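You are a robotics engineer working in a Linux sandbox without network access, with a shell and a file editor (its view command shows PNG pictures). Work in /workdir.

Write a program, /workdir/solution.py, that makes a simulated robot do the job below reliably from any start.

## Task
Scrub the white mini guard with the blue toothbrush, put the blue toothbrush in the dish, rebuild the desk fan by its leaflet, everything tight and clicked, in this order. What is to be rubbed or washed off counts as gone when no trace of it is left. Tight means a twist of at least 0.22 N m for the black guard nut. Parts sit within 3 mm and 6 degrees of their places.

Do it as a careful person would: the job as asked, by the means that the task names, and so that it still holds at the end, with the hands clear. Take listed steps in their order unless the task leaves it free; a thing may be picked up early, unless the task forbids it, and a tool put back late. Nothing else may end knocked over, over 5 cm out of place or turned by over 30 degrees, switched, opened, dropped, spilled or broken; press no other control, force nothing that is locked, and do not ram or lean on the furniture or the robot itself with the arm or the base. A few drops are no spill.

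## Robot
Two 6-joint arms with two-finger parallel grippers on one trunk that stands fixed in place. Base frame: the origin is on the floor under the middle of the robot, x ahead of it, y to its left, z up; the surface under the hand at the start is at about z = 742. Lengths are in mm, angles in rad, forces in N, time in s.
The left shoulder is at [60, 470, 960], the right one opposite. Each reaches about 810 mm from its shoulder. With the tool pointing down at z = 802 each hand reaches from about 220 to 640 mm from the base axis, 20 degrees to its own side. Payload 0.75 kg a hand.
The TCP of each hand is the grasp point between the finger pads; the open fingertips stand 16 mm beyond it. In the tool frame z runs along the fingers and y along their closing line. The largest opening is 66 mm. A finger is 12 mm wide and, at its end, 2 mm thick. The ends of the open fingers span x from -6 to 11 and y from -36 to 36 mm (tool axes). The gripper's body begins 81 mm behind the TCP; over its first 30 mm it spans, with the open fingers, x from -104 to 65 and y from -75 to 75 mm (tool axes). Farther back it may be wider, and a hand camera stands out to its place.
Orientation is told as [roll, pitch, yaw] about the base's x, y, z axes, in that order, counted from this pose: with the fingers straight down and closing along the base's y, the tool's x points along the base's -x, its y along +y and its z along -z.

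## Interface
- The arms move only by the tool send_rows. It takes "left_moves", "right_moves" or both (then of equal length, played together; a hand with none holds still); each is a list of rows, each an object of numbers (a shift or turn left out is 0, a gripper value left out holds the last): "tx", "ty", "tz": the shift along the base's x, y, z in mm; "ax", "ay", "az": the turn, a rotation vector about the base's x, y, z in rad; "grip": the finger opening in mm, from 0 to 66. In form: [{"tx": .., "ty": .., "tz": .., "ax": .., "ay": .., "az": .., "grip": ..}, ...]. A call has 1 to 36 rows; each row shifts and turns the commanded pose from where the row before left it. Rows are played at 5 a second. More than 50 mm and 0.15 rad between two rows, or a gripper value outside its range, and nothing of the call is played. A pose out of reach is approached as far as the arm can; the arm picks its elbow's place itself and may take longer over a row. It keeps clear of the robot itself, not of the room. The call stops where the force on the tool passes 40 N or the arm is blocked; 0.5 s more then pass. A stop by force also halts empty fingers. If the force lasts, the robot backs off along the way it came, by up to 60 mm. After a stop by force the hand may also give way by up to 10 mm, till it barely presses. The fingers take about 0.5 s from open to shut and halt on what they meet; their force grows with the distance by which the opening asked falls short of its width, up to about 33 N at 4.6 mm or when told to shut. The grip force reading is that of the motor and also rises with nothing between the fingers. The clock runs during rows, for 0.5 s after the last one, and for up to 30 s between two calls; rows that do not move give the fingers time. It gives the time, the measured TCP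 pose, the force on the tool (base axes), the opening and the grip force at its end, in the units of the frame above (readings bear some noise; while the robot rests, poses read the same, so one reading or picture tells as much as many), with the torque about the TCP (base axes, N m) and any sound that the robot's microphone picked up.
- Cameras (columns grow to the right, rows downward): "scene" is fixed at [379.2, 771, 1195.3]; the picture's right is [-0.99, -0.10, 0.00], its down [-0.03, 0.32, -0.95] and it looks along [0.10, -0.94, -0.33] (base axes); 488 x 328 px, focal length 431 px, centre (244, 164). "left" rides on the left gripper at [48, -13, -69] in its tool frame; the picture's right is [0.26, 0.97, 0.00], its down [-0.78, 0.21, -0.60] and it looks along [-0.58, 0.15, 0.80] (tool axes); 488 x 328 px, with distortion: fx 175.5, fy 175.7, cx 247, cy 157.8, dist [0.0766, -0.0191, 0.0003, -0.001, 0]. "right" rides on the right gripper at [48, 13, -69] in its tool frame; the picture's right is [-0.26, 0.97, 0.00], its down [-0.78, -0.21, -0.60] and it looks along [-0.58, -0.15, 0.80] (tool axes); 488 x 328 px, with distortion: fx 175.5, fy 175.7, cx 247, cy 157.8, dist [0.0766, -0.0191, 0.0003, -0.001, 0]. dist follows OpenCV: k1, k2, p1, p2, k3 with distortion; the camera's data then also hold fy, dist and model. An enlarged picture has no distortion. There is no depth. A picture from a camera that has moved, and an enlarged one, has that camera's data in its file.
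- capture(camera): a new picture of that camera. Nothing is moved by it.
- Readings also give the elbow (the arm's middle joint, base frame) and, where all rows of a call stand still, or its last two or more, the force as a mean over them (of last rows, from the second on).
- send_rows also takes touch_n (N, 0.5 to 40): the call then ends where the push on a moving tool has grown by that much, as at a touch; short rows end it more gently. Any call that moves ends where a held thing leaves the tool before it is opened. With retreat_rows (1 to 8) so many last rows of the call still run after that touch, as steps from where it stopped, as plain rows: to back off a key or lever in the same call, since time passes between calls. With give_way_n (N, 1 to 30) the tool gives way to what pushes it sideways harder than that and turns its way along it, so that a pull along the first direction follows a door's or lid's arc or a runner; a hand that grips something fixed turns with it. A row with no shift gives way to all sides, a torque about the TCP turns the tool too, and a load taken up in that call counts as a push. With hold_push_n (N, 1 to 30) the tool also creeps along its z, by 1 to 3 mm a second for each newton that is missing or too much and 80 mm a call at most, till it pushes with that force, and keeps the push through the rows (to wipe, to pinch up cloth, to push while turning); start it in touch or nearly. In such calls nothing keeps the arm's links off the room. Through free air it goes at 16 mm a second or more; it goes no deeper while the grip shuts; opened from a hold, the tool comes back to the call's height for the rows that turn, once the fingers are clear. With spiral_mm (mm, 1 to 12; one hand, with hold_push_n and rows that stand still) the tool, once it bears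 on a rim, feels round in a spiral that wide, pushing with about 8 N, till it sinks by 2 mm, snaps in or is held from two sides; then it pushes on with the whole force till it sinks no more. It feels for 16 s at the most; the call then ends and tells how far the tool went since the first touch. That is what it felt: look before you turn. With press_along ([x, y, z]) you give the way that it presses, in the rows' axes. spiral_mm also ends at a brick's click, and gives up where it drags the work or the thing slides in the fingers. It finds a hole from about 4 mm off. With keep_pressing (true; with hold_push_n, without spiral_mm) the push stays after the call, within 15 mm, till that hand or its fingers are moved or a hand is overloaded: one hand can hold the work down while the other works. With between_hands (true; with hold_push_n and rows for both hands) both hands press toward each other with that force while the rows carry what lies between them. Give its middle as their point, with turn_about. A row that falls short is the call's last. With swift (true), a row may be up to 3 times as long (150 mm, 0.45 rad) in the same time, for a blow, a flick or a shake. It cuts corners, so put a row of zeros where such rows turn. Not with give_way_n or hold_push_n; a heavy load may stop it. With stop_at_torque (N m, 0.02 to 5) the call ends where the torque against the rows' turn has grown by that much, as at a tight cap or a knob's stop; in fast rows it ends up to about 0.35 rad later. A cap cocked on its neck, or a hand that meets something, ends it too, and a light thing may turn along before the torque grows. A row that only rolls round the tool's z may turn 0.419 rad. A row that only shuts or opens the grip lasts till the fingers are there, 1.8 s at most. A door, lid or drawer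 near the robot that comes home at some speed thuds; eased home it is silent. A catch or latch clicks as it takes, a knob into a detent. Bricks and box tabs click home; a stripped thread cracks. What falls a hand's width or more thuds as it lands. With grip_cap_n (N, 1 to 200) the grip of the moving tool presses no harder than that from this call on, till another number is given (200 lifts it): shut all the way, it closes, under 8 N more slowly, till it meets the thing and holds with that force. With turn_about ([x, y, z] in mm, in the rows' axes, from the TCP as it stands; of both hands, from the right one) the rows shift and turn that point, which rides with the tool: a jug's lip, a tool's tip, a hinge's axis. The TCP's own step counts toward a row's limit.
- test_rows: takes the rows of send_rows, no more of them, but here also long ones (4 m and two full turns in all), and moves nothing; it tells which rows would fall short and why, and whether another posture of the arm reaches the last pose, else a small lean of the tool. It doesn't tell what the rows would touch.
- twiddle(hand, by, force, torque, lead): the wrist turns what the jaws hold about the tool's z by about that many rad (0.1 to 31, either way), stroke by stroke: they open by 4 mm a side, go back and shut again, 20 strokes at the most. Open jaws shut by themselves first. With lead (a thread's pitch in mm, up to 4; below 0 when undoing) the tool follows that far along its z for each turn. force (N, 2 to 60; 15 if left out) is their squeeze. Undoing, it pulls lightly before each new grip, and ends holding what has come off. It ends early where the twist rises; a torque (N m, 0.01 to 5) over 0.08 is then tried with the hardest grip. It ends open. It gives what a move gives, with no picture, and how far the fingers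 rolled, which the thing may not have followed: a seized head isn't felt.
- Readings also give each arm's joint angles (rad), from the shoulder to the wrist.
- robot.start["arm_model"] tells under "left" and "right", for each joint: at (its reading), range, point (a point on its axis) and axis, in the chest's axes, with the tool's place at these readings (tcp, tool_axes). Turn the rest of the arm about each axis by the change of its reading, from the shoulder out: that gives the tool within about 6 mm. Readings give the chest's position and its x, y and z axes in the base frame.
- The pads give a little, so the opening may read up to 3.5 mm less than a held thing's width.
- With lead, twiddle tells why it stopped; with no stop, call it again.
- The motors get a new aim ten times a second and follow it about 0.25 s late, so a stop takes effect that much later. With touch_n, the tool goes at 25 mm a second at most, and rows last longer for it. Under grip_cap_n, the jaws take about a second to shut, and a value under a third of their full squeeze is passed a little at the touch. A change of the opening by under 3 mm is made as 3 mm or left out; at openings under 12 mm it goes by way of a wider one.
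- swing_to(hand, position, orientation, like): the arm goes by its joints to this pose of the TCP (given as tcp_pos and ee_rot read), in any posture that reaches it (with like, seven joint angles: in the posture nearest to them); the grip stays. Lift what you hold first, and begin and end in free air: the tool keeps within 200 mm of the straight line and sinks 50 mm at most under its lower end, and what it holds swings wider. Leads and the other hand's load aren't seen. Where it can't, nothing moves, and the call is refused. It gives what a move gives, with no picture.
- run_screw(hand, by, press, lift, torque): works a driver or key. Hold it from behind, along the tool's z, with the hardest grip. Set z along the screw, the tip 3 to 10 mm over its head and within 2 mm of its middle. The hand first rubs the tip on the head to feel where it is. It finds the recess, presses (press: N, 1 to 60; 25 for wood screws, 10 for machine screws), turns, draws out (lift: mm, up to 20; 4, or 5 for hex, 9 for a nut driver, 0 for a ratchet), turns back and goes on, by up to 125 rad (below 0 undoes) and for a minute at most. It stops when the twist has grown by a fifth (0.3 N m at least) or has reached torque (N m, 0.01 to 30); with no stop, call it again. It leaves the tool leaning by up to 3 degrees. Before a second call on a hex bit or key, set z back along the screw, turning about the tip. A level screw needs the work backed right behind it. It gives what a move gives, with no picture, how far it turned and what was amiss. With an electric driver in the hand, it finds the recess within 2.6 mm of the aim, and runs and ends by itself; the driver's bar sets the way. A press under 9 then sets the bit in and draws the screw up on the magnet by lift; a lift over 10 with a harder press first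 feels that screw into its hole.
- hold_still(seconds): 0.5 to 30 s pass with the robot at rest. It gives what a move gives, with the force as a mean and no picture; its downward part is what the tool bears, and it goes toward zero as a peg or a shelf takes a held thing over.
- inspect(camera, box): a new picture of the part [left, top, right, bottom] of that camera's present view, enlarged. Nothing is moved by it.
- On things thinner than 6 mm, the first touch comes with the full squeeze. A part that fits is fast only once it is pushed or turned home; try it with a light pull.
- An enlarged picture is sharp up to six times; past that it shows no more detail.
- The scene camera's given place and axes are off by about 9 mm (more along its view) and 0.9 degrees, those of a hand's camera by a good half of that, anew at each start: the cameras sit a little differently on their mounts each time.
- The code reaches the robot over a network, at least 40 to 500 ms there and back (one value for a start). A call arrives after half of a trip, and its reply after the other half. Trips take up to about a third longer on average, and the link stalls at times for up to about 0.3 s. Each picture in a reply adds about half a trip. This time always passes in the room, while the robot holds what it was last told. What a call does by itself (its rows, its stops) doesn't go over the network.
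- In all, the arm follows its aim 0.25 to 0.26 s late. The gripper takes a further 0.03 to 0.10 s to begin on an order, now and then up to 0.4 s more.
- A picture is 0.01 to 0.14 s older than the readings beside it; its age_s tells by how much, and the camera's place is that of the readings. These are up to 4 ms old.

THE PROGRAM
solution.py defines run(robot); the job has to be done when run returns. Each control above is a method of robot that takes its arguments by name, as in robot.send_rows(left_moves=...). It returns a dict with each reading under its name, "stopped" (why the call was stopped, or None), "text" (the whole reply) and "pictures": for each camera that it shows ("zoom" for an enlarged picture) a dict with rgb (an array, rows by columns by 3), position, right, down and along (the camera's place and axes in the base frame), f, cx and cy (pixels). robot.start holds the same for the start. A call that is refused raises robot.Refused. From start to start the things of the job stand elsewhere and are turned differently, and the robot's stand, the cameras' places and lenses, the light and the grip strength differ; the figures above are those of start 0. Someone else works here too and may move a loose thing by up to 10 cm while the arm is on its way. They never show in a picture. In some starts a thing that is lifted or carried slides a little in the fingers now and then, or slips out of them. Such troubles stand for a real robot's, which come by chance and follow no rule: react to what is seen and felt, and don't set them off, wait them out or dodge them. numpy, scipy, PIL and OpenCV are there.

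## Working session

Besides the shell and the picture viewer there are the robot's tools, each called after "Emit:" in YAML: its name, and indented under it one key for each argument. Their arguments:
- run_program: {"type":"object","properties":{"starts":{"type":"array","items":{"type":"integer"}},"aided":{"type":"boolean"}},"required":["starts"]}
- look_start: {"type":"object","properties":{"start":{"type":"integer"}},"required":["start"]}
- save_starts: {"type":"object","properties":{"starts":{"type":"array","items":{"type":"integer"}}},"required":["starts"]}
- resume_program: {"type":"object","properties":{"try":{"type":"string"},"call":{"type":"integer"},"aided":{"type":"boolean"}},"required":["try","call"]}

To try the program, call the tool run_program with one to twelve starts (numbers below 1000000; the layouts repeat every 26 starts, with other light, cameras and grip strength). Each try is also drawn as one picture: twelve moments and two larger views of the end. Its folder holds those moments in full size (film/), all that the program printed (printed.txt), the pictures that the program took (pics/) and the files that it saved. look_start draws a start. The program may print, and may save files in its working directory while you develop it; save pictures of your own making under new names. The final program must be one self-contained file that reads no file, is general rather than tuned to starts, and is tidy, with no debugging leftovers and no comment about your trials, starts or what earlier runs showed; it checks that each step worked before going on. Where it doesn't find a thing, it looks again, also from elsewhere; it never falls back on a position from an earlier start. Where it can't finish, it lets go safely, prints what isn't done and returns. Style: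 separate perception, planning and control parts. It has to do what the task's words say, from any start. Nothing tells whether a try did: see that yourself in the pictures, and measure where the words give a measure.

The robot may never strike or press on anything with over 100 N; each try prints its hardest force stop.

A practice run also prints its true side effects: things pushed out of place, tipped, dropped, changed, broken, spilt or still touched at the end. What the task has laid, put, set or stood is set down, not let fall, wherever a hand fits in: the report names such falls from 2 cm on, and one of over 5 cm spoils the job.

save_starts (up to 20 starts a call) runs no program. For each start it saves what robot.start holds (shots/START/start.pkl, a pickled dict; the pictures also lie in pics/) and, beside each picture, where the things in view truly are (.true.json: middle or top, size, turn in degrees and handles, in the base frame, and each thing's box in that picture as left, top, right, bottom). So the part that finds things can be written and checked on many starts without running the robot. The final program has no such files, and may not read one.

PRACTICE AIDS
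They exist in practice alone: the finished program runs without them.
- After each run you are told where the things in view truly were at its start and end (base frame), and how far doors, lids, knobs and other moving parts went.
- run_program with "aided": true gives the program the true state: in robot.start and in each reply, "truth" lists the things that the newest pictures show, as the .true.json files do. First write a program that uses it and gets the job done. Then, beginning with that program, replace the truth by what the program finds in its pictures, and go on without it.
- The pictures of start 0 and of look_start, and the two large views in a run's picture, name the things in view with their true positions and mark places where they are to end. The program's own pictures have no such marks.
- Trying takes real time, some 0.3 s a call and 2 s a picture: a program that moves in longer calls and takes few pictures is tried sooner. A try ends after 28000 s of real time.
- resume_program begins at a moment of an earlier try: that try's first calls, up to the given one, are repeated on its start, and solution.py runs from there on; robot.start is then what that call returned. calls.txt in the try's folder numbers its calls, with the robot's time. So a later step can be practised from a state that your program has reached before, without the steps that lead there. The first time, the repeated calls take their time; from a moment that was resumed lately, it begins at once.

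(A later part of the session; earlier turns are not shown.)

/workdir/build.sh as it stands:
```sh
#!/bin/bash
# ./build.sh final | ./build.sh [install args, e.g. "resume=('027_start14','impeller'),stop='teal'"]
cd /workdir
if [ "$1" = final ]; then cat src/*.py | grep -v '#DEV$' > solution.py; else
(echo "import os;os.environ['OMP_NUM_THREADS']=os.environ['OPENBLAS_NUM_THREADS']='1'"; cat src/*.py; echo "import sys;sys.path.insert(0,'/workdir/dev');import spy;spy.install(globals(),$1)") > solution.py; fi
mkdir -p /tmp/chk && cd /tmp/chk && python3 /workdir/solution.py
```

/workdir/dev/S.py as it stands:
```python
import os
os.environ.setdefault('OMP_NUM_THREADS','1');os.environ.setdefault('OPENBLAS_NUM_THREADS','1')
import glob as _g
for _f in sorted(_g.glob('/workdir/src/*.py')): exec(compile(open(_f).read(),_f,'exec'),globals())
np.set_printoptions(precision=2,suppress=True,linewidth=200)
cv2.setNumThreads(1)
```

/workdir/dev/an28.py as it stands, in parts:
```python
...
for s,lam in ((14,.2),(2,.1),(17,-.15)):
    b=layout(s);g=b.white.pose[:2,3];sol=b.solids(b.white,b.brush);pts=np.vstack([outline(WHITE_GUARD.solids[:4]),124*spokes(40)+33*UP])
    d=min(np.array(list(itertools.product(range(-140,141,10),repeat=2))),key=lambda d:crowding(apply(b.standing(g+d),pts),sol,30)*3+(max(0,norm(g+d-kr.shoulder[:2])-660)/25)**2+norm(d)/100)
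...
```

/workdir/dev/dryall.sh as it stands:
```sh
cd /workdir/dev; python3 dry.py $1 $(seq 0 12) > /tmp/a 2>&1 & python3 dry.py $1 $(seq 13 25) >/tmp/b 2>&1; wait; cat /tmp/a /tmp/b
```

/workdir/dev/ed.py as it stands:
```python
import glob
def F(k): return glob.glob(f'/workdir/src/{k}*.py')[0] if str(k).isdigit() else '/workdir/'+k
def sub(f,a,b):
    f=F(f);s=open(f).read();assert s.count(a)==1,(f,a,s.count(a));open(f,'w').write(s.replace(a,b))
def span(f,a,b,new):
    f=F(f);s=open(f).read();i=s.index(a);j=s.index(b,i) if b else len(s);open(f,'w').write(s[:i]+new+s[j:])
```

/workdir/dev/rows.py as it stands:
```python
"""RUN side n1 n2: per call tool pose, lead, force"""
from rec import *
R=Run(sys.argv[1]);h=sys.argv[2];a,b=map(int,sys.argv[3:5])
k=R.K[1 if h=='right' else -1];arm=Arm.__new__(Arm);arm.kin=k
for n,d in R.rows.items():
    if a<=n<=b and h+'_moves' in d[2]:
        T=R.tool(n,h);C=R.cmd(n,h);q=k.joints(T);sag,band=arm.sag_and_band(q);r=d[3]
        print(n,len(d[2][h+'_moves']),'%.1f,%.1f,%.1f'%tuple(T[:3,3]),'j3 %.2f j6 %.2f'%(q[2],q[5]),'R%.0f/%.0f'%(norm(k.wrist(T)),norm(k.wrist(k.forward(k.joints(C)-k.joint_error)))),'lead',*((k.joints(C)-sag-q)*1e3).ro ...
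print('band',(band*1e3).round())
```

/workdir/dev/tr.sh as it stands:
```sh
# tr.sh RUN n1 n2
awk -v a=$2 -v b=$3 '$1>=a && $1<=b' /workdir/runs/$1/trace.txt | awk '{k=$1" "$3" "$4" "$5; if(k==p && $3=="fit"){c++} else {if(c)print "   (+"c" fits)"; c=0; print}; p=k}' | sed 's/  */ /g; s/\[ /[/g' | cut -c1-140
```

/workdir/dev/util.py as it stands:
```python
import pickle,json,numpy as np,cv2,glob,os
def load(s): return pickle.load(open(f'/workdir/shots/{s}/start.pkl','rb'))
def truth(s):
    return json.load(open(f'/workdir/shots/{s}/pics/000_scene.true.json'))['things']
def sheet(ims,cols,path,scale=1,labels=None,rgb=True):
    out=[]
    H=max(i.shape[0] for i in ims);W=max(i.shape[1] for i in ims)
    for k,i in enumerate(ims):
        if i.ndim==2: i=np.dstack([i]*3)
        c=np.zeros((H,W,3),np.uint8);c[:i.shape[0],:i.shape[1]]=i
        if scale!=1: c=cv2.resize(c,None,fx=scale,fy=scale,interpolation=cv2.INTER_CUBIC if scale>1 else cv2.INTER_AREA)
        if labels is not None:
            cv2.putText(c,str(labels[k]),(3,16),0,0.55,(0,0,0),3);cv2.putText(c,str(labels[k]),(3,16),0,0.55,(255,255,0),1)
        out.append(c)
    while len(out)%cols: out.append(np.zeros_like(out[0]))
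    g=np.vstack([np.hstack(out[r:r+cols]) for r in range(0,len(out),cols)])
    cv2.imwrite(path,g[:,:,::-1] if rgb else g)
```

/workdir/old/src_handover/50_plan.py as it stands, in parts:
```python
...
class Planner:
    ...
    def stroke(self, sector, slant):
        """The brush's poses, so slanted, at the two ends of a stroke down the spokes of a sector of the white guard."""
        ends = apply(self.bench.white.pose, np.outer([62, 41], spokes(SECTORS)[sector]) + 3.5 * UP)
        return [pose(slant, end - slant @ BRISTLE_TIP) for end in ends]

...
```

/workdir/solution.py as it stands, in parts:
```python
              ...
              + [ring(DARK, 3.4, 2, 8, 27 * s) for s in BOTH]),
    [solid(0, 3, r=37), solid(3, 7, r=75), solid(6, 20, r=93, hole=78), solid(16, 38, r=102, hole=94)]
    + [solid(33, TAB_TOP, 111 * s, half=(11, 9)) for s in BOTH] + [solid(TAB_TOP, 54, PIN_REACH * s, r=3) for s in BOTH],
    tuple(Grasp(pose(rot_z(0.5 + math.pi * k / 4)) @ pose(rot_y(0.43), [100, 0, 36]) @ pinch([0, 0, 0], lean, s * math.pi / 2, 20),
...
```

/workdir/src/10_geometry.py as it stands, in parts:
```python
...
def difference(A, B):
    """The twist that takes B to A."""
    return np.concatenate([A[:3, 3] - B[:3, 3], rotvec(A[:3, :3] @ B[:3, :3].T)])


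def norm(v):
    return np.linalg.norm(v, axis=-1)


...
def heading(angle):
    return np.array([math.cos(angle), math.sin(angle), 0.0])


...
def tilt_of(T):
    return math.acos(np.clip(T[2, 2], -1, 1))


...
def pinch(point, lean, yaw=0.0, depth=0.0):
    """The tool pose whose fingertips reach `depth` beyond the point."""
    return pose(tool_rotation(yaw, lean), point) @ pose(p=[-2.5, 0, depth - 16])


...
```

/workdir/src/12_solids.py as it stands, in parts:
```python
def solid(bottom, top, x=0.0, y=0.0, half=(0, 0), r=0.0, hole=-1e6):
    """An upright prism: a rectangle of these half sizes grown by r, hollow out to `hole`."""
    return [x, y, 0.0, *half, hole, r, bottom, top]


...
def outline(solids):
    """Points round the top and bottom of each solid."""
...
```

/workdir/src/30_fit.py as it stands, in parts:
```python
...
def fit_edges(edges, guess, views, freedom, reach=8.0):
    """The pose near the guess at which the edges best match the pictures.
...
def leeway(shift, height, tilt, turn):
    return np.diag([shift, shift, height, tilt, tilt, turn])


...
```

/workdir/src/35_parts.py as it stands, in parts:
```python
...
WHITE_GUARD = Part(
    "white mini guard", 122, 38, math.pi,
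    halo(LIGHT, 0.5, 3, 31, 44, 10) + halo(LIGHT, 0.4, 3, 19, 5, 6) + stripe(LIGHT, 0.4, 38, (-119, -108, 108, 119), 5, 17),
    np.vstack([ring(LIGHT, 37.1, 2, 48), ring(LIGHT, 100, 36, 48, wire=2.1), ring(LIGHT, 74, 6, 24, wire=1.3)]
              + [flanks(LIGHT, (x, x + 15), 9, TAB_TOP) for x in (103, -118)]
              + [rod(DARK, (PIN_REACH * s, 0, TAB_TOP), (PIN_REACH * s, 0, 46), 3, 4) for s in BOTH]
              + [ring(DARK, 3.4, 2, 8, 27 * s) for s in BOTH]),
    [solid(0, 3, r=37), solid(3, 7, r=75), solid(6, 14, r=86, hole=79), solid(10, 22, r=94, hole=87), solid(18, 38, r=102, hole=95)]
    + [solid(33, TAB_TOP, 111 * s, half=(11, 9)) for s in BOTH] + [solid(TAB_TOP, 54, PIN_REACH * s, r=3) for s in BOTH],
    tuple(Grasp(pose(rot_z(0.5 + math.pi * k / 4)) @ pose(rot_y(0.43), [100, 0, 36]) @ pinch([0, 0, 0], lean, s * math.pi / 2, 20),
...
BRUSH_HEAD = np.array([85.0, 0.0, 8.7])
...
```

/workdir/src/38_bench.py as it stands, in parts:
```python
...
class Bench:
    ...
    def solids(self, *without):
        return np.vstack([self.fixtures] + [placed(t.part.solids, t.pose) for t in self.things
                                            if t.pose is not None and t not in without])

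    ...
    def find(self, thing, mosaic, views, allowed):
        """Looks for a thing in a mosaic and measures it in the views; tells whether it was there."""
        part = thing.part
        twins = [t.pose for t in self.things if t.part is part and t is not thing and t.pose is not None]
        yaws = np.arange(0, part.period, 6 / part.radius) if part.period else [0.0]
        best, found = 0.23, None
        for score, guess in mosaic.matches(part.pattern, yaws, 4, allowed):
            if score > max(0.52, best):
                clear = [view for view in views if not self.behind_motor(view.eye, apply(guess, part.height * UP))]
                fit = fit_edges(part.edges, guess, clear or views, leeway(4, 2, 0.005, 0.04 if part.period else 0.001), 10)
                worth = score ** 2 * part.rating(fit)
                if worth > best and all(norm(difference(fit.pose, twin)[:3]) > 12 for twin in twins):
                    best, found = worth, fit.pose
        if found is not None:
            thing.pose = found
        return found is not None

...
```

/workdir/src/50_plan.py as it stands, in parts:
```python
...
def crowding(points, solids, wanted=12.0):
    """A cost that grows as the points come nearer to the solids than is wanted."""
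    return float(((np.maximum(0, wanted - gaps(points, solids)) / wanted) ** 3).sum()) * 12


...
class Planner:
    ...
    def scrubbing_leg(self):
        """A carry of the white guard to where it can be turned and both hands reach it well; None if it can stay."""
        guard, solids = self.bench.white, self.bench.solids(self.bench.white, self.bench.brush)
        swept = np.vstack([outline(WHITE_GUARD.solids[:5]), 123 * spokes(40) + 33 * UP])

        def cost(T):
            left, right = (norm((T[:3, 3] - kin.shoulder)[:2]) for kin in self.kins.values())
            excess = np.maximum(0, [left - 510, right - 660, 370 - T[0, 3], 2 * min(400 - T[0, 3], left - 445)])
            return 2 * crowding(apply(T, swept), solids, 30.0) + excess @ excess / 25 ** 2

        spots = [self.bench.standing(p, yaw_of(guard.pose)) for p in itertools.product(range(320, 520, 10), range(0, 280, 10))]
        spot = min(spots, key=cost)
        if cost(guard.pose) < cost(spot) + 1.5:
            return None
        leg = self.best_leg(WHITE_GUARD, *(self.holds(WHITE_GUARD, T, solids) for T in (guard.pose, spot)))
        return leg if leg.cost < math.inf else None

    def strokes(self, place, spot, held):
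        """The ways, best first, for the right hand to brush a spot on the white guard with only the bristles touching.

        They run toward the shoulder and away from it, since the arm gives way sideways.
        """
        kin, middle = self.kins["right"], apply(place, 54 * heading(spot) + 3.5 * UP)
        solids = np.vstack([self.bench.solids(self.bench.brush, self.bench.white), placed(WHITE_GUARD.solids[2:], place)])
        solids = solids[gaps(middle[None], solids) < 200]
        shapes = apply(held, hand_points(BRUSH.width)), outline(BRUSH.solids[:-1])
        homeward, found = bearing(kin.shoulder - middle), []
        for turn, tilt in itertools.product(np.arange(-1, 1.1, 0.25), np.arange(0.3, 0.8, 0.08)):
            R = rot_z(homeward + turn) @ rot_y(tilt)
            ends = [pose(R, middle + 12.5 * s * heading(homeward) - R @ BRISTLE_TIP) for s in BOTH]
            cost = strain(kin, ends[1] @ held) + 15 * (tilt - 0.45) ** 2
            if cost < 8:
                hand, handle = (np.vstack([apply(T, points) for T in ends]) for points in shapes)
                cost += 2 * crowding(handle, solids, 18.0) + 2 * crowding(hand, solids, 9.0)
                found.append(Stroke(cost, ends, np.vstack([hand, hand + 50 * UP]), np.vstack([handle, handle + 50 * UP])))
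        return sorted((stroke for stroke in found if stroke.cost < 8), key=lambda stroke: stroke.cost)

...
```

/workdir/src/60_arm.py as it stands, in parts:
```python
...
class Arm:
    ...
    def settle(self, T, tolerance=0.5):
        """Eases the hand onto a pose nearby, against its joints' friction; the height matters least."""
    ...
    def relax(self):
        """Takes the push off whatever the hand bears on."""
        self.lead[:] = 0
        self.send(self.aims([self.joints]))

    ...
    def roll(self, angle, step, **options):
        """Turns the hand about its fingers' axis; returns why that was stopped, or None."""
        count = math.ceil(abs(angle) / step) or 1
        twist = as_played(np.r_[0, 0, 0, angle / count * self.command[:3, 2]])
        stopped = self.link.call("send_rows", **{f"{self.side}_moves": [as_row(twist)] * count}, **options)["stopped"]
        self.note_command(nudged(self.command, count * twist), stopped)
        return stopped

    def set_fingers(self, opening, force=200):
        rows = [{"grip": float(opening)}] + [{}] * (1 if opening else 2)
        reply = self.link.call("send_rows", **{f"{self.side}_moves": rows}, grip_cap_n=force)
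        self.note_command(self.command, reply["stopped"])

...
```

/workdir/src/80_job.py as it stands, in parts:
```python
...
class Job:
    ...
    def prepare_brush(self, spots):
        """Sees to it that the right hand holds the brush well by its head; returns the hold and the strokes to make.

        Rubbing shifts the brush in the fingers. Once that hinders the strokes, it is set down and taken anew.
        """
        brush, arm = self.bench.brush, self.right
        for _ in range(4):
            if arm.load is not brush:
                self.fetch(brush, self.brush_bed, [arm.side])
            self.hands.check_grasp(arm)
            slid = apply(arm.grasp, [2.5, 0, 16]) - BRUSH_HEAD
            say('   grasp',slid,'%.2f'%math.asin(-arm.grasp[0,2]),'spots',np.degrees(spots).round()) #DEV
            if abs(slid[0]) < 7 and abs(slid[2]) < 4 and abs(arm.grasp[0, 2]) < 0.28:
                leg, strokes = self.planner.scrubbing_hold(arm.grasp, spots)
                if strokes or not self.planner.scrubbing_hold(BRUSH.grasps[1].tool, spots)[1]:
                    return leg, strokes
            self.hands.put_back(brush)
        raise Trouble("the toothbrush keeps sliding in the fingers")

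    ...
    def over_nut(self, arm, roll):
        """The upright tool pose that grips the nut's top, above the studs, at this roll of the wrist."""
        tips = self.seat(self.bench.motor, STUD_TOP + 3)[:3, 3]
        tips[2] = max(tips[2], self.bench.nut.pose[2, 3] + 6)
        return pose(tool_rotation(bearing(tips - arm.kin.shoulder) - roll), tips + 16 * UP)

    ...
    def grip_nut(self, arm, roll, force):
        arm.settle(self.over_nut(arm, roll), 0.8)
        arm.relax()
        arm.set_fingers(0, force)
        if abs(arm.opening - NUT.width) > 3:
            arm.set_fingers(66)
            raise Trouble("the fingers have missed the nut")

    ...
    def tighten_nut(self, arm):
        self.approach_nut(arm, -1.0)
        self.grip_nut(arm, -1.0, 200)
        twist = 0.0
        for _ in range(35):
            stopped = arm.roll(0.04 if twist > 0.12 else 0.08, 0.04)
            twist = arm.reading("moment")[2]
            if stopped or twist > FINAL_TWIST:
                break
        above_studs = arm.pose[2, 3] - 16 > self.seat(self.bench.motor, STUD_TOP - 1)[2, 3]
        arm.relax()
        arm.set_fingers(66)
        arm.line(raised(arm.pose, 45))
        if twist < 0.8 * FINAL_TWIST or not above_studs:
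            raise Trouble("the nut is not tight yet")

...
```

```bash
cd /workdir/dev; cat > /tmp/e.py <<'E'
from ed import *
sub(35,"    [solid(0, 3, r=37), solid(3, 7, r=75), solid(6, 20, r=93, hole=78), solid(16, 38, r=102, hole=94)]\n","    [solid(0, 3, r=37), solid(3, 7, r=75), solid(6, 14, r=86, hole=79), solid(10, 22, r=94, hole=87), solid(18, 38, r=102, hole=95)]\n")
sub(50,"outline(WHITE_GUARD.solids[:4])","outline(WHITE_GUARD.solids[:5])")
sub(80,"pinch(BRUSH_HEAD, 0.1, math.pi), spots)[1]:","BRUSH.grasps[1].tool, spots)[1]:")
E
python3 - < /tmp/e.py; python3 an46.py 4 | cut -c1-100
```

```text
[340. 180.]
lam -0.1
  165 cost 15.0 turn 0.25 tilt 0.78 | strain 13.4 tilt 1.6 handle 0.0 hand 0.0 | gap 11.3 (5) hgap 2
  205 cost 5.8 turn 0.00 tilt 0.62 | strain 1.2 tilt 0.4 handle 0.0 hand 4.2 | gap 4.0 (5) hgap 31.2
  245 cost 9.3 turn 0.00 tilt 0.54 | strain 1.3 tilt 0.1 handle 0.0 hand 7.9 | gap 2.8 (5) hgap 34.6
  285 cost 6.1 turn 0.00 tilt 0.62 | strain 1.0 tilt 0.4 handle 0.0 hand 4.7 | gap 3.9 (5) hgap 31.5
  325 cost 3.1 turn 0.00 tilt 0.78 | strain 1.2 tilt 1.6 handle 0.0 hand 0.2 | gap 7.1 (5) hgap 24.7
lam 0.03
  165 cost 4.8 turn 0.25 tilt 0.70 | strain 3.4 tilt 0.9 handle 0.0 hand 0.5 | gap 6.6 (5) hgap 17.8
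  205 cost 3.5 turn 0.00 tilt 0.46 | strain 1.8 tilt 0.0 handle 0.0 hand 1.7 | gap 5.3 (5) hgap 31.6
  245 cost 4.1 turn 0.00 tilt 0.38 | strain 1.9 tilt 0.1 handle 0.0 hand 2.1 | gap 5.0 (5) hgap 35.5
  285 cost 3.5 turn 0.00 tilt 0.46 | strain 1.6 tilt 0.0 handle 0.0 hand 1.9 | gap 5.1 (5) hgap 32.3
  325 cost 3.4 turn -0.25 tilt 0.70 | strain 1.2 tilt 0.9 handle 0.0 hand 1.2 | gap 5.7 (5) hgap 19.
lam 0.15
  165 cost 10.7 turn 0.25 tilt 0.62 | strain 1.2 tilt 0.4 handle 0.5 hand 8.6 | gap 2.6 (5) hgap 13.
  205 cost 4.7 turn 0.00 tilt 0.38 | strain 1.2 tilt 0.1 handle 0.0 hand 3.5 | gap 4.3 (5) hgap 25.3
  245 cost 4.4 turn 0.00 tilt 0.30 | strain 1.3 tilt 0.3 handle 0.0 hand 2.8 | gap 4.6 (5) hgap 24.3
  285 cost 4.7 turn 0.25 tilt 0.38 | strain 1.3 tilt 0.1 handle 0.0 hand 3.3 | gap 4.5 (5) hgap 31.6
  325 cost 2.6 turn 0.00 tilt 0.54 | strain 1.6 tilt 0.1 handle 0.1 hand 0.8 | gap 6.1 (5) hgap 15.4
lam 0.27
  165 cost 20.6 turn 0.00 tilt 0.46 | strain 1.3 tilt 0.0 handle 2.9 hand 16.3 | gap 2.0 (53) hgap 9
  205 cost 6.5 turn 0.00 tilt 0.30 | strain 0.7 tilt 0.3 handle 0.0 hand 5.4 | gap 3.7 (5) hgap 16.4
  245 cost 5.8 turn 0.00 tilt 0.22 | strain 0.8 tilt 0.8 handle 0.5 hand 3.8 | gap 4.3 (5) hgap 13.1
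  285 cost 5.4 turn 0.25 tilt 0.30 | strain 0.9 tilt 0.3 handle 0.0 hand 4.1 | gap 4.3 (5) hgap 22.2
  325 cost 7.6 turn 0.00 tilt 0.46 | strain 1.0 tilt 0.0 handle 1.1 hand 5.6 | gap 3.5 (5) hgap 11.6
```

```bash
cd /workdir/dev; cat > /tmp/e.py <<'E'
from ed import *
sub(50,"54 * heading(spot)","53.5 * heading(spot)")
sub(50,"middle + 12.5 * s * heading(homeward)","middle + 12 * s * heading(homeward)")
sub(50,"2 * crowding(hand, solids, 9.0)","2 * crowding(hand, solids, 8.0)")
sub(50,"            if cost < 8:\n","            if cost < 10:\n")
sub(50,"if stroke.cost < 8)","if stroke.cost < 10)")
E
python3 - < /tmp/e.py; bash dryall.sh | sed 's/:travel<fit_on<mount//'; cd ..; ./dev/tr.sh 046_start59 228 300 2>/dev/null || bash dev/tr.sh 046_start59 228 300
```

```text
0 blR4 wwworR11 orR10 whR0 nuL10 nuR1 yeL17 yeR0 teR2 orR3 orR2  966s/14
1 whL0 blR4 wwwwworR15 orL11 whR0 nuL4 yeL3 teR7 orR7 orR3 {'r:limit:mounttea': (0.9, 1.0, 0.5, -0.7, 2.2, -1.0)} 1030s/12
2 whL0 blR4 wwwworR16 orR10 whR1 nuL3 yeL5 teR8 orR7 orR2 {'r:limit:mounttea': (0.9, 1.0, 0.5, -0.7, 2.3, -1.0)} 983s/13
3 whL0 blR8 wwworL22 orR11 whL0 nuL2 yeL2 teR16 orL20 orR13 orR3  1007s/20
4 whL0 blR13 wwwwwworL21 whR0 nuL2 yeL1 teR14 orL20 orR13 orL4 {'r:limit:mounttea': (1.0, 1.0, 0.5, -0.7, 2.2, -1.0)} 1091s/21
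5 blR4 wwwnuR33 orR10 orR11 whR0 nuR0 yeL22 yeR1 teR2 orR3 orR2  959s/13
6 whL0 blR4 wwwworR17 orR11 whR0 nuL3 yeL4 teR7 orR7 orR2  978s/11
7 whL0 blR5 wwworR15 orR15 whR0 nuL8 nuR0 yeL37 yeR1 teR7 orR5 orR2 {'r:limit:mounttea': (0.7, 1.0, 0.5, -0.7, 2.3, -1.0)} 1027s/13
8 whL0 blR4 wwwworR10 orR18 whR0 nuL5 yeL6 teR1 orR2 orR2  976s/13
9 whL0 blR4 wwwworR16 orR11 whL0 nuL3 yeL5 teR7 orR8 orR2 {'r:limit:mounttea': (0.9, 1.0, 0.5, -0.7, 2.2, -1.0)} 996s/13
10 whL0 blR4 wwworR10 whR0 nuL10 nuR0 yeL18 yeR0 teR2 orL10 orR3 orR2  1007s/14
11 whL0 blR4 wwwwnuR22 orR10 whL0 nuR0 yeL6 teR1 orL11 orR2 orR2  1023s/15
12 whL0 blR4 wwwworR17 orL14 whL2 nuL3 yeL4 teR8 orR7 orR2 {'r:limit:mounttea': (0.9, 1.0, 0.5, -0.7, 2.2, -1.0)} 1019s/14
13 blR4 wwworR10 orR10 whR0 nuL5 yeL6 teR1 orR2 orR2  909s/14
14 whR0 blR4 wwworR12 orR11 whR0 nuL9 nuR0 yeL14 yeR0 teR2 orR3 orR2  1001s/14
15 whL0 blR4 wwworR10 whR0 nuL5 yeL6 teR1 orR2 orL10 orR2  942s/13
16 blR4 wwwnuR22 orR11 whR0 nuR0 yeL6 teR1 orR2 orR5  899s/12
17 whL0 blR17 blR2 wwwworL21 orL12 whR0 nuL2 yeL2 teR16 orL20 orR13 orL4 {'l:limit:scrubwhi:travel<pick<pick': (0.4, 0.0, 2.5, 0.9, 0.4, 3.1)} 1082s/22
18 blR4 wwworR10 orR10 whR0 nuL10 nuR0 yeL19 yeR1 teR2 orR3 orR2  972s/15
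19 whL0 blR4 wwwworL17 orR10 whL0 nuL3 yeL4 teR7 orR8 orR2 {'r:limit:mounttea': (0.9, 1.0, 0.5, -0.7, 2.2, -1.0)} 1009s/12
20 blR4 wwworR19 whR0 nuL4 yeL6 teR1 orL10 orR2 orR2 {'r:motor:clearsma': 3} 922s/12
21 whL0 blR5 wwwworR30 whR0 nuL3 yeL5 teR7 orL17 orR7 orR2 {'r:limit:mounttea': (0.9, 1.0, 0.5, -0.7, 2.2, -1.0)} 1018s/13
22 whL0 blR4 wwwnuR22 orR10 whR0 nuR0 yeL13 yeR0 teR1 orL10 orR2 orR2  988s/15
23 whL0 blR4 wwwworR15 orR11 whL1 nuL3 yeL3 teR7 orR7 orR2 {'r:limit:mounttea': (0.9, 1.0, 0.5, -0.7, 2.2, -1.0)} 998s/12
24 whL0 blR5 wwwworL13 whL0 nuL3 yeL5 teR7 orL15 orR7 orR3 {'r:limit:mounttea': (0.9, 1.0, 0.5, -0.7, 2.2, -1.0)} 1018s/13
25 whL0 blR4 wwwworR15 orR12 whR0 nuL3 yeL5 teR6 orR8 orR3 {'r:limit:mounttea': (0.9, 1.0, 0.5, -0.7, 2.2, -1.0)} 1000s/13
228 361 dust [12. 14. 13. 13. 3. 3. 4. 4.]
228 361 pick blue toothbrush right cost 2 lean 0.08 [570.5 -355.2 733.6] -> [377.3 -216.2 737.8]
233 369 fit blue pick 1.00/1.0 at [573.7 -358.5 733.6] d 3.2 -3.3 0.0 /0 0 -25
236 372 fit blue take 1.00/1.0 at [573.7 -358.3 733.6] d -0.0 0.2 -0.0 /0 -0 0
240 376 settle 3 -0.3 0.3 -0.5 /2 -2 -5
241 377 took 10.8
243 379 ** send_rows stopped in row 3 (right hand): the held thing left the tool; the commanded pose is now the measured one None
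243 379 !! Trying to scrub the white guard: the right hand was stopped: stopped in row 3 (right hand): the held thing left the tool; the com
243 379 recover
250 390 fit white dusty_sectors 0.97/1.0 at [402.3 97.7 742.7] d 0.2 -0.1 -0.1 /-0 -2 0
251 390 dust [12. 13. 13. 12. 3. 3. 4. 4.]
251 390 search
273 414 fit blue search 0.58/0.6 at [575. -359.7 739.6] d 5.3 -3.7 -3.0 /1 6 -63
 (+3 fits)
273 414 pick blue toothbrush right cost 2 lean 0.02 [575. -359.7 739.6] -> [377.3 -216.2 737.8]
277 420 fit blue pick 0.97/1.0 at [576.7 -357.1 739.6] d 1.8 2.6 -0.0 /0 0 53
279 422 fit blue take 0.97/1.0 at [577.5 -357.1 739.6] d 0.8 0.1 0.0 /0 0 2
281 424 settle 1 0.8 -0.0 0.2 /1 -5 -0
282 426 took 10.8
284 428 ** send_rows stopped in row 3 (right hand): the held thing left the tool; the commanded pose is now the measured one None
284 428 !! Trying to scrub the white guard: the right hand was stopped: stopped in row 3 (right hand): the held thing left the tool; the com
284 428 recover
291 439 fit white dusty_sectors 0.97/1.0 at [402.4 97.6 742.8] d 0.1 -0.1 0.0 /-0 -0 -0
292 439 dust [12. 14. 13. 12. 3. 3. 3. 4.]
292 439 search
```

```bash
cd /workdir/dev; python3 rows.py 046_start59 right 239 246; python3 rows.py 046_start59 right 280 287;  bash tr.sh 046_start59 300 332; grep -i -E "drop|fell|slip|side" ../runs/046_start59/*.txt | grep -v trace.txt | head -5 | cut -c1-300; W=330 C=4 python3 rec.py 046_start59 233 236 277 279
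```

```text
239 1 492.1,-357.1,766.5 j3 1.60 j6 0.26 R463/465 lead -1 -9 -9 8 1 -8 F 0 -1 -2 M 0.01 w 27.9  
240 1 493.7,-356.0,766.9 j3 1.60 j6 0.26 R463/466 lead -1 -6 -10 4 -1 -8 F 1 1 -2 M 0.03 w 27.9  
241 3 494.1,-356.3,767.2 j3 1.60 j6 0.26 R463/466 lead -1 -6 -9 7 -1 -10 F 1 0 0 M -0.01 w 10.8  
242 2 495.9,-356.0,771.1 j3 1.60 j6 0.26 R463/465 lead 0 -9 -6 3 10 -2 F 2 0 -3 M 0.0 w 10.8  
243 3 495.6,-356.2,800.3 j3 1.59 j6 0.26 R464/467 lead 0 -11 -9 0 6 3 F 0 0 -2 M -0.01 w 0.0  the held thing left the tool; 
245 7 501.9,-355.0,847.9 j3 1.54 j6 0.26 R474/474 lead -3 1 2 -1 1 -1 F 0 1 -2 M -0.01 w 0.0  
246 10 305.2,-449.0,1018.9 j3 2.09 j6 0.08 R355/347 lead -1 -6 38 -6 -11 0 F 2 1 1 M -0.01 w 0.0  
band [2. 6. 8. 3. 4. 2.]
280 4 495.5,-355.2,767.0 j3 1.69 j6 0.30 R445/447 lead -1 15 -5 2 -4 -2 F -2 0 3 M -0.01 w 27.9  
281 1 495.5,-354.8,765.1 j3 1.69 j6 0.30 R445/445 lead -1 17 4 2 -1 -1 F 1 0 1 M -0.03 w 27.9  
282 3 495.3,-355.0,764.6 j3 1.69 j6 0.30 R445/445 lead -1 15 5 5 -3 -4 F 0 0 5 M -0.01 w 10.8  
283 2 493.4,-355.5,766.4 j3 1.69 j6 0.30 R445/446 lead -1 -14 3 1 -5 -2 F 1 0 -2 M -0.01 w 10.8  
284 3 493.1,-355.2,796.7 j3 1.68 j6 0.29 R447/449 lead -1 -10 -5 -1 1 4 F 1 0 -2 M -0.01 w 0.0  the held thing left the tool; 
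286 6 496.9,-353.6,843.4 j3 1.65 j6 0.29 R453/453 lead 1 -1 2 -1 6 3 F 0 0 -2 M 0.01 w 0.0  
287 10 304.8,-447.4,1018.6 j3 2.09 j6 0.09 R354/347 lead -11 -3 34 1 -7 -13 F 2 1 0 M 0.02 w 0.0  
band [2. 6. 8. 3. 4. 2.]
314 462 fit blue search 0.58/0.6 at [569.5 -359.7 740.7] d 4.1 -2.4 -1.9 /1 4 -57
 (+3 fits)
314 462 pick blue toothbrush right cost 2 lean 0.03 [569.5 -359.7 740.7] -> [377.3 -216.2 737.8]
318 469 fit blue pick 0.97/1.0 at [570.9 -356.4 740.7] d 1.4 3.3 -0.0 /0 0 57
321 471 fit blue take 0.90/0.9 at [571.2 -356.2 740.7] d 0.3 0.1 0.0 /0 0 4
323 473 settle 1 -0.4 -0.4 -0.4 /-2 -4 2
324 475 took 10.8
331 485 fit blue check_grasp 0.84/0.8 at [367.8 -230.1 959.1] d -4.9 0.9 -4.3 /-40 82 36
331 485 grasp [-2.3 0.1 -3.9] 0.12
332 489 set_down
```

View /workdir/v/a.png

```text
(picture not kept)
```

```bash
cd /workdir/dev; cat ../src/30_fit.py ../src/32_find.py
```

```text
# ======================================================================
# Perception: fitting a part's edges to pictures
# ======================================================================

# A tone is a mix of log red, green and blue that is higher inside an edge than outside it.
LIGHT = np.array([1, 1, 1]) / 3
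DARK = -LIGHT
BLACK = np.array([-0.8, -0.9, 1.0])
GREY = np.array([-0.4, -0.6, 1.0])
RED = np.array([1.0, -1.0, 0.0])
ORANGE = np.array([1.2, -0.3, -0.8])
YELLOW = np.array([0.3, 0.7, -0.9])
TEAL = np.array([-1.0, 0.8, 0.3])
BLUE = np.array([-0.8, 0.0, 1.0])

NEAR, FAR = 1, -1


def edge_rows(tone, points, along, outward=(0, 0, 0), radius=0.0, side=0):
    """Samples of an edge that is sharp, or rounded about the points by a radius."""
    rows = np.zeros((len(points), 15))
    rows[:, 0:3], rows[:, 3:6], rows[:, 6:9], rows[:, 9:12] = points, along, outward, tone
    rows[:, 12], rows[:, 13] = radius, side
    return rows


def both_outlines(rows):
    return np.vstack([rows + np.eye(15)[14] * flank for flank in (100, -100)])


def ring(tone, r, z, count=36, x=0.0, y=0.0, side=0, wire=0.0):
    """A level circle; with a side, only its half that is NEAR to or FAR from the camera."""
    out = spokes(count)
    rows = edge_rows(tone, r * out + [x, y, z], np.cross(UP, out), 0 * out if wire else out, wire, side)
    return both_outlines(rows) if wire else rows


def spaced(a, b, count):
    return np.linspace(a, b, 2 * count + 1)[1::2]


def rod(tone, a, b, radius, count=6):
    return both_outlines(edge_rows(tone, spaced(a, b, count), unit(np.subtract(b, a)), radius=radius))


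def flanks(tone, xs, half_width, z):
    """The two sides of a strip that lies along x."""
    return np.vstack([edge_rows(tone, spaced(*[(x, s * half_width, z) for x in xs], 5), (1, 0, 0), (0, s, 0)) for s in BOTH])


def spine(tone, sections, spacing):
    """The outline of a long body, from its oval sections (x, z, half width, half height)."""
    rows = []
    for a, b in itertools.pairwise(np.array(sections)):
        x, z, wide, high = spaced(a, b, max(2, round((b[0] - a[0]) / spacing))).T
        along = unit([b[0] - a[0], 0, b[1] - a[1]])
        rows.append(edge_rows(tone, np.column_stack([x, 0 * x, z]), along, np.outer(np.sqrt(wide ** 2 - high ** 2), [0, 1, 0]), high))
    return both_outlines(np.vstack(rows))


def drum(tone, r, bottom, top, count=36):
    return np.vstack([ring(tone, r, top, count, side=FAR), ring(tone, r, bottom, count, side=NEAR),
                      rod(tone, (0, 0, bottom), (0, 0, top), r, count // 8)])


class Profiles:
    """How strongly the tone falls at each distance across each visible edge sample."""

    STEPS = np.linspace(-1, 1, 61)

    def __init__(self, edges, T, views, reach):
        self.offsets = self.STEPS * reach
        found = [self.of_view(edges, T, view) for view in views]
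        self.points, self.normals, self.fall, self.pixel, self.rows = (np.concatenate(c) for c in zip(*found))
        self.moves = np.hstack([self.normals, np.cross(self.points - T[:3, 3], self.normals)])

    def of_view(self, edges, T, view):
        points, along, outward = apply(T, edges[:, :3]), edges[:, 3:6] @ T[:3, :3].T, edges[:, 6:9] @ T[:3, :3].T
        sight = unit(points - view.eye)
        normals = unit(np.cross(along, sight))
        bulge = (normals * outward).sum(1)
        normals *= np.sign(edges[:, 14] + bulge)[:, None]
        points = points + normals * (np.hypot(edges[:, 12], bulge) * (edges[:, 12] > 0))[:, None]
        facing = edges[:, 13] * (outward * sight).sum(1) * np.sign(sight @ T[:3, 2]) >= 0
        rows = np.flatnonzero(facing & view.in_picture(points) & ~view.behind_fingers(points))
        points, normals = points[rows], normals[rows]
        pixel = view.to_camera(points)[:, 2] / view.lens.focal[0]
        if not len(rows):
            return points, normals, np.zeros((0, len(self.offsets))), pixel, rows
        step = self.offsets[1] - self.offsets[0]
        blur = max(step, 0.8 * np.median(pixel))
        lines = points[:, None] + self.offsets[:, None] * normals[:, None]
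        colours = sum(view.sample(view.log_colour, lines + k * blur * along[rows, None]) for k in (-1, 0, 1)) / 3
        tones = np.einsum("nsc,nc->ns", colours, edges[rows, 9:12])
        fall = -3 * blur / step * ndimage.gaussian_filter1d(tones, blur / step, order=1, mode="nearest")
        return points, normals, np.maximum(fall, 0), pixel, rows

    def best_shift(self, twists):
        """The twist, of those given, that puts most of the edges on a fall of their tone."""
        index = np.rint((twists @ self.moves.T - self.offsets[0]) / (self.offsets[1] - self.offsets[0]))
        worth = np.pad(self.fall / (self.fall + 0.3), ((0, 0), (1, 1)))
        index = np.clip(index.astype(int) + 1, 0, worth.shape[1] - 1)
        return twists[worth[np.arange(len(worth)), index].sum(1).argmax()]

    def peaks(self, window):
        """Offset and strength of the strongest fall near each sample."""
        fall, rows = self.fall, np.arange(len(self.fall))
        crest = (fall[:, 1:-1] >= fall[:, :-2]) & (fall[:, 1:-1] > fall[:, 2:])
        k = 1 + (crest * fall[:, 1:-1] * np.exp(-0.5 * (self.offsets[1:-1] / window[:, None]) ** 2)).argmax(1)
        a, b, c = fall[rows, k - 1], fall[rows, k], fall[rows, k + 1]
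        fraction = np.clip(0.5 * (a - c) / np.minimum(a - 2 * b + c, -1e-9), -1, 1)
        return self.offsets[k] + fraction * (self.offsets[1] - self.offsets[0]), b * crest[rows, k - 1]


# The share of the edges that match, and that share weighted by how much they tell of the part's turn.
Fit = collections.namedtuple("Fit", "pose share turn_share", defaults=(0.0, 0.0))


def refine(edges, T, guess, views, freedom, pixel):
    """Draws the pose T onto the nearest edges in the pictures."""
    firmness = np.linalg.inv(freedom.T @ freedom)
    for window in (2.5, 2.0, 1.5, 1.0, 0.7, 0.5, 0.4):
        profiles = Profiles(edges, T, views, 2.5 * window + 4 * pixel)
        if len(profiles.rows) < 12:
            return Fit(guess)
        slack = window + profiles.pixel
        offsets, strength = profiles.peaks(slack)
        weight = np.minimum(strength / 0.2, 1) ** 2 / (1 + (2 * offsets / slack) ** 2) ** 2 / (0.3 + 0.5 * profiles.pixel) ** 2
        J = profiles.moves
        T = nudged(T, np.linalg.solve(J.T * weight @ J + firmness, J.T * weight @ offsets - firmness @ difference(T, guess)))
    on_edge = (np.abs(offsets) < 0.5 + 0.7 * profiles.pixel) & (strength > 0.08)
    lever = np.abs(J[:, 3:] @ T[:3, 2])
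    return Fit(T, float(on_edge.mean()), float((lever @ on_edge + 60) / (lever.sum() + 60)))


def fit_edges(edges, guess, views, freedom, reach=8.0):
    """The pose near the guess at which the edges best match the pictures.

    The rows of `freedom` are the twists by which the guess may well be off.
    """
    profiles = Profiles(edges, guess, views, 1.3 * reach)
    if len(profiles.rows) < 12:
        return Fit(guess)
    effect = np.abs(freedom @ profiles.moves.T).max(1)
    starts = [guess]
    if ways := [i for i in np.argsort(-effect)[:3] if effect[i] > 1.5]:
        steps = [np.linspace(-1, 1, 17) * min(2.5, reach / effect[i]) for i in ways]
        starts.append(nudged(guess, profiles.best_shift(np.array(list(itertools.product(*steps))) @ freedom[ways])))
    return max((refine(edges, T, guess, views, freedom, np.median(profiles.pixel)) for T in starts),
               key=lambda fit: fit.share + 0.3 * fit.turn_share)


def leeway(shift, height, tilt, turn):
    return np.diag([shift, shift, height, tilt, tilt, turn])


def play_in_fingers(tool, origin):
    """The twists by which a held part, with its origin here, may have slid or pivoted."""
    axes, lever = tool[:3, :3].T, origin - (tool @ PAD)[:3, 3]
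    twists = np.block([[axes, np.zeros((3, 3))], [np.cross(axes, lever), axes]])
    return twists * np.array([2.5, 0.8, 2.0, 0.03, 0.06, 0.05])[:, None]


# ======================================================================
# Perception: finding parts on the bench
# ======================================================================

def marks(tone, contrast, z, inside, outside):
    """Pairs of places at a height z, the tone being higher by the contrast at the first of each."""
    inside, outside = np.broadcast_arrays(np.array(inside, float)[..., :2], np.array(outside, float)[..., :2])
    return [(tuple(tone / contrast), z, a, b) for a, b in zip(inside, outside)]


def halo(tone, contrast, z, inside, outside, count=12):
    return marks(tone, contrast, z, inside * spokes(count), outside * spokes(count))


def stripe(tone, contrast, z, xs, inside, outside):
    return marks(tone, contrast, z, [(x, s * inside) for x in xs for s in (1, -1)],
                 [(x, s * outside) for x in xs for s in (1, -1)])


class Mosaic:
    """An area seen from straight above: for each height, the median of several views."""

    CELL = 2.5

    def __init__(self, views, low, high, floor, hidden):
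        self.views, self.floor, self.hidden = views, floor, hidden
        self.grid = np.stack(np.meshgrid(*(np.arange(a, b, self.CELL) for a, b in zip(low, high)), [0.0],
                                         indexing="ij"), -1)[:, :, 0]
        self.levels = {}
        self.gains = np.zeros((len(views), 1, 1, 3), np.float32)
        sparse_stack = self.stack(self.grid[::4, ::4] + floor * UP)
        for _ in range(3):
            excess = sparse_stack - self.gains - self.median(sparse_stack - self.gains)
            self.gains[:, 0, 0] += np.nan_to_num(self.median(excess.reshape(len(views), -1, 3).swapaxes(0, 1)))

    @staticmethod
    def median(stack):
        ordered, count = np.sort(stack, 0), np.isfinite(stack).sum(0, keepdims=True)
        return (np.take_along_axis(ordered, count // 2, 0) + np.take_along_axis(ordered, (count - 1) // 2, 0))[0] / 2

    def stack(self, points):
        def colours(view):
            seen = view.shows(points) & (unit(view.eye - points)[..., 2] > 0.5) & ~self.hidden(view.eye, points)
            return np.where(seen[..., None], view.sample(view.log_colour, points), np.nan)

        return np.array([colours(view) for view in self.views])

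    def level(self, z):
        if z not in self.levels:
            self.levels[z] = self.median(self.stack(self.grid + (self.floor + z) * UP) - self.gains)
        return self.levels[z]

    def matches(self, pattern, yaws, count, allowed):
        """The best of the allowed places for a pattern of marks, as (score, pose)."""
        rim = int(max(norm(p) for mark in pattern for p in mark[2:]) / self.CELL) + 2
        tones = {(tone, z): np.pad(self.level(z) @ np.float32(tone), rim, constant_values=np.nan)
                 for tone, z in {mark[:2] for mark in pattern}}
        rows, columns = self.grid.shape[:2]
        scores = np.zeros((len(yaws), rows, columns), np.float32)
        for score, yaw in zip(scores, yaws):
            for tone, z, *places in pattern:
                (i, j), (k, m) = np.rint(np.array(places) @ rot_z(yaw)[:2, :2].T / self.CELL).astype(int) + rim
                contrast = tones[tone, z][i:i + rows, j:j + columns] - tones[tone, z][k:k + rows, m:m + columns]
                score += np.clip(cv2.patchNaNs(contrast, 0), -0.5, 1) / len(pattern)
        scores = ndimage.gaussian_filter(scores, 0.6, mode=("wrap", "nearest", "nearest"))
        best, found = np.where(allowed(self.grid), scores.max(0), -1), []
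        for _ in range(count):
            i, j = np.unravel_index(best.argmax(), best.shape)
            found.append((float(best[i, j]), upright(self.grid[i, j] + self.floor * UP, yaws[scores[:, i, j].argmax()])))
            best[norm(self.grid - self.grid[i, j]) < 18] = -1
        return found
```

```bash
cd /workdir/dev; cat > /tmp/e.py <<'E'
from ed import *
sub(38,'''                fit = fit_edges(part.edges, guess, clear or views, leeway(4, 2, 0.005, 0.04 if part.period else 0.001), 10)
''','''                freedom = leeway(4, 2, 0.005, 0.04 if part.period else 0.001)
                guesses = [guess, guess @ part.lying] if tilt_of(part.lying) else [guess]
                fit = max((fit_edges(part.edges, T, clear or views, freedom, 10) for T in guesses), key=part.rating)
''')
sub(80,'''        arm.settle(self.over_nut(arm, roll), 0.8)
        arm.relax()
        arm.set_fingers(0, force)
''','''        goal = self.over_nut(arm, roll)
        for _ in range(3):
            arm.settle(goal, 0.8)
            arm.relax()
            if norm(difference(arm.pose, goal)[:3]) < 2.5:
                break
        arm.set_fingers(0, force)
''')
sub(80,'''        for _ in range(35):
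            stopped = arm.roll(0.04 if twist > 0.12 else 0.08, 0.04)
''','''        for count in range(45):
            stopped = arm.roll(0.025 if count < 3 or twist > 0.12 else 0.07, 0.04)
''')
E
python3 - < /tmp/e.py; cd ..
./build.sh "troubles=7"
```

```text
(no output)
```

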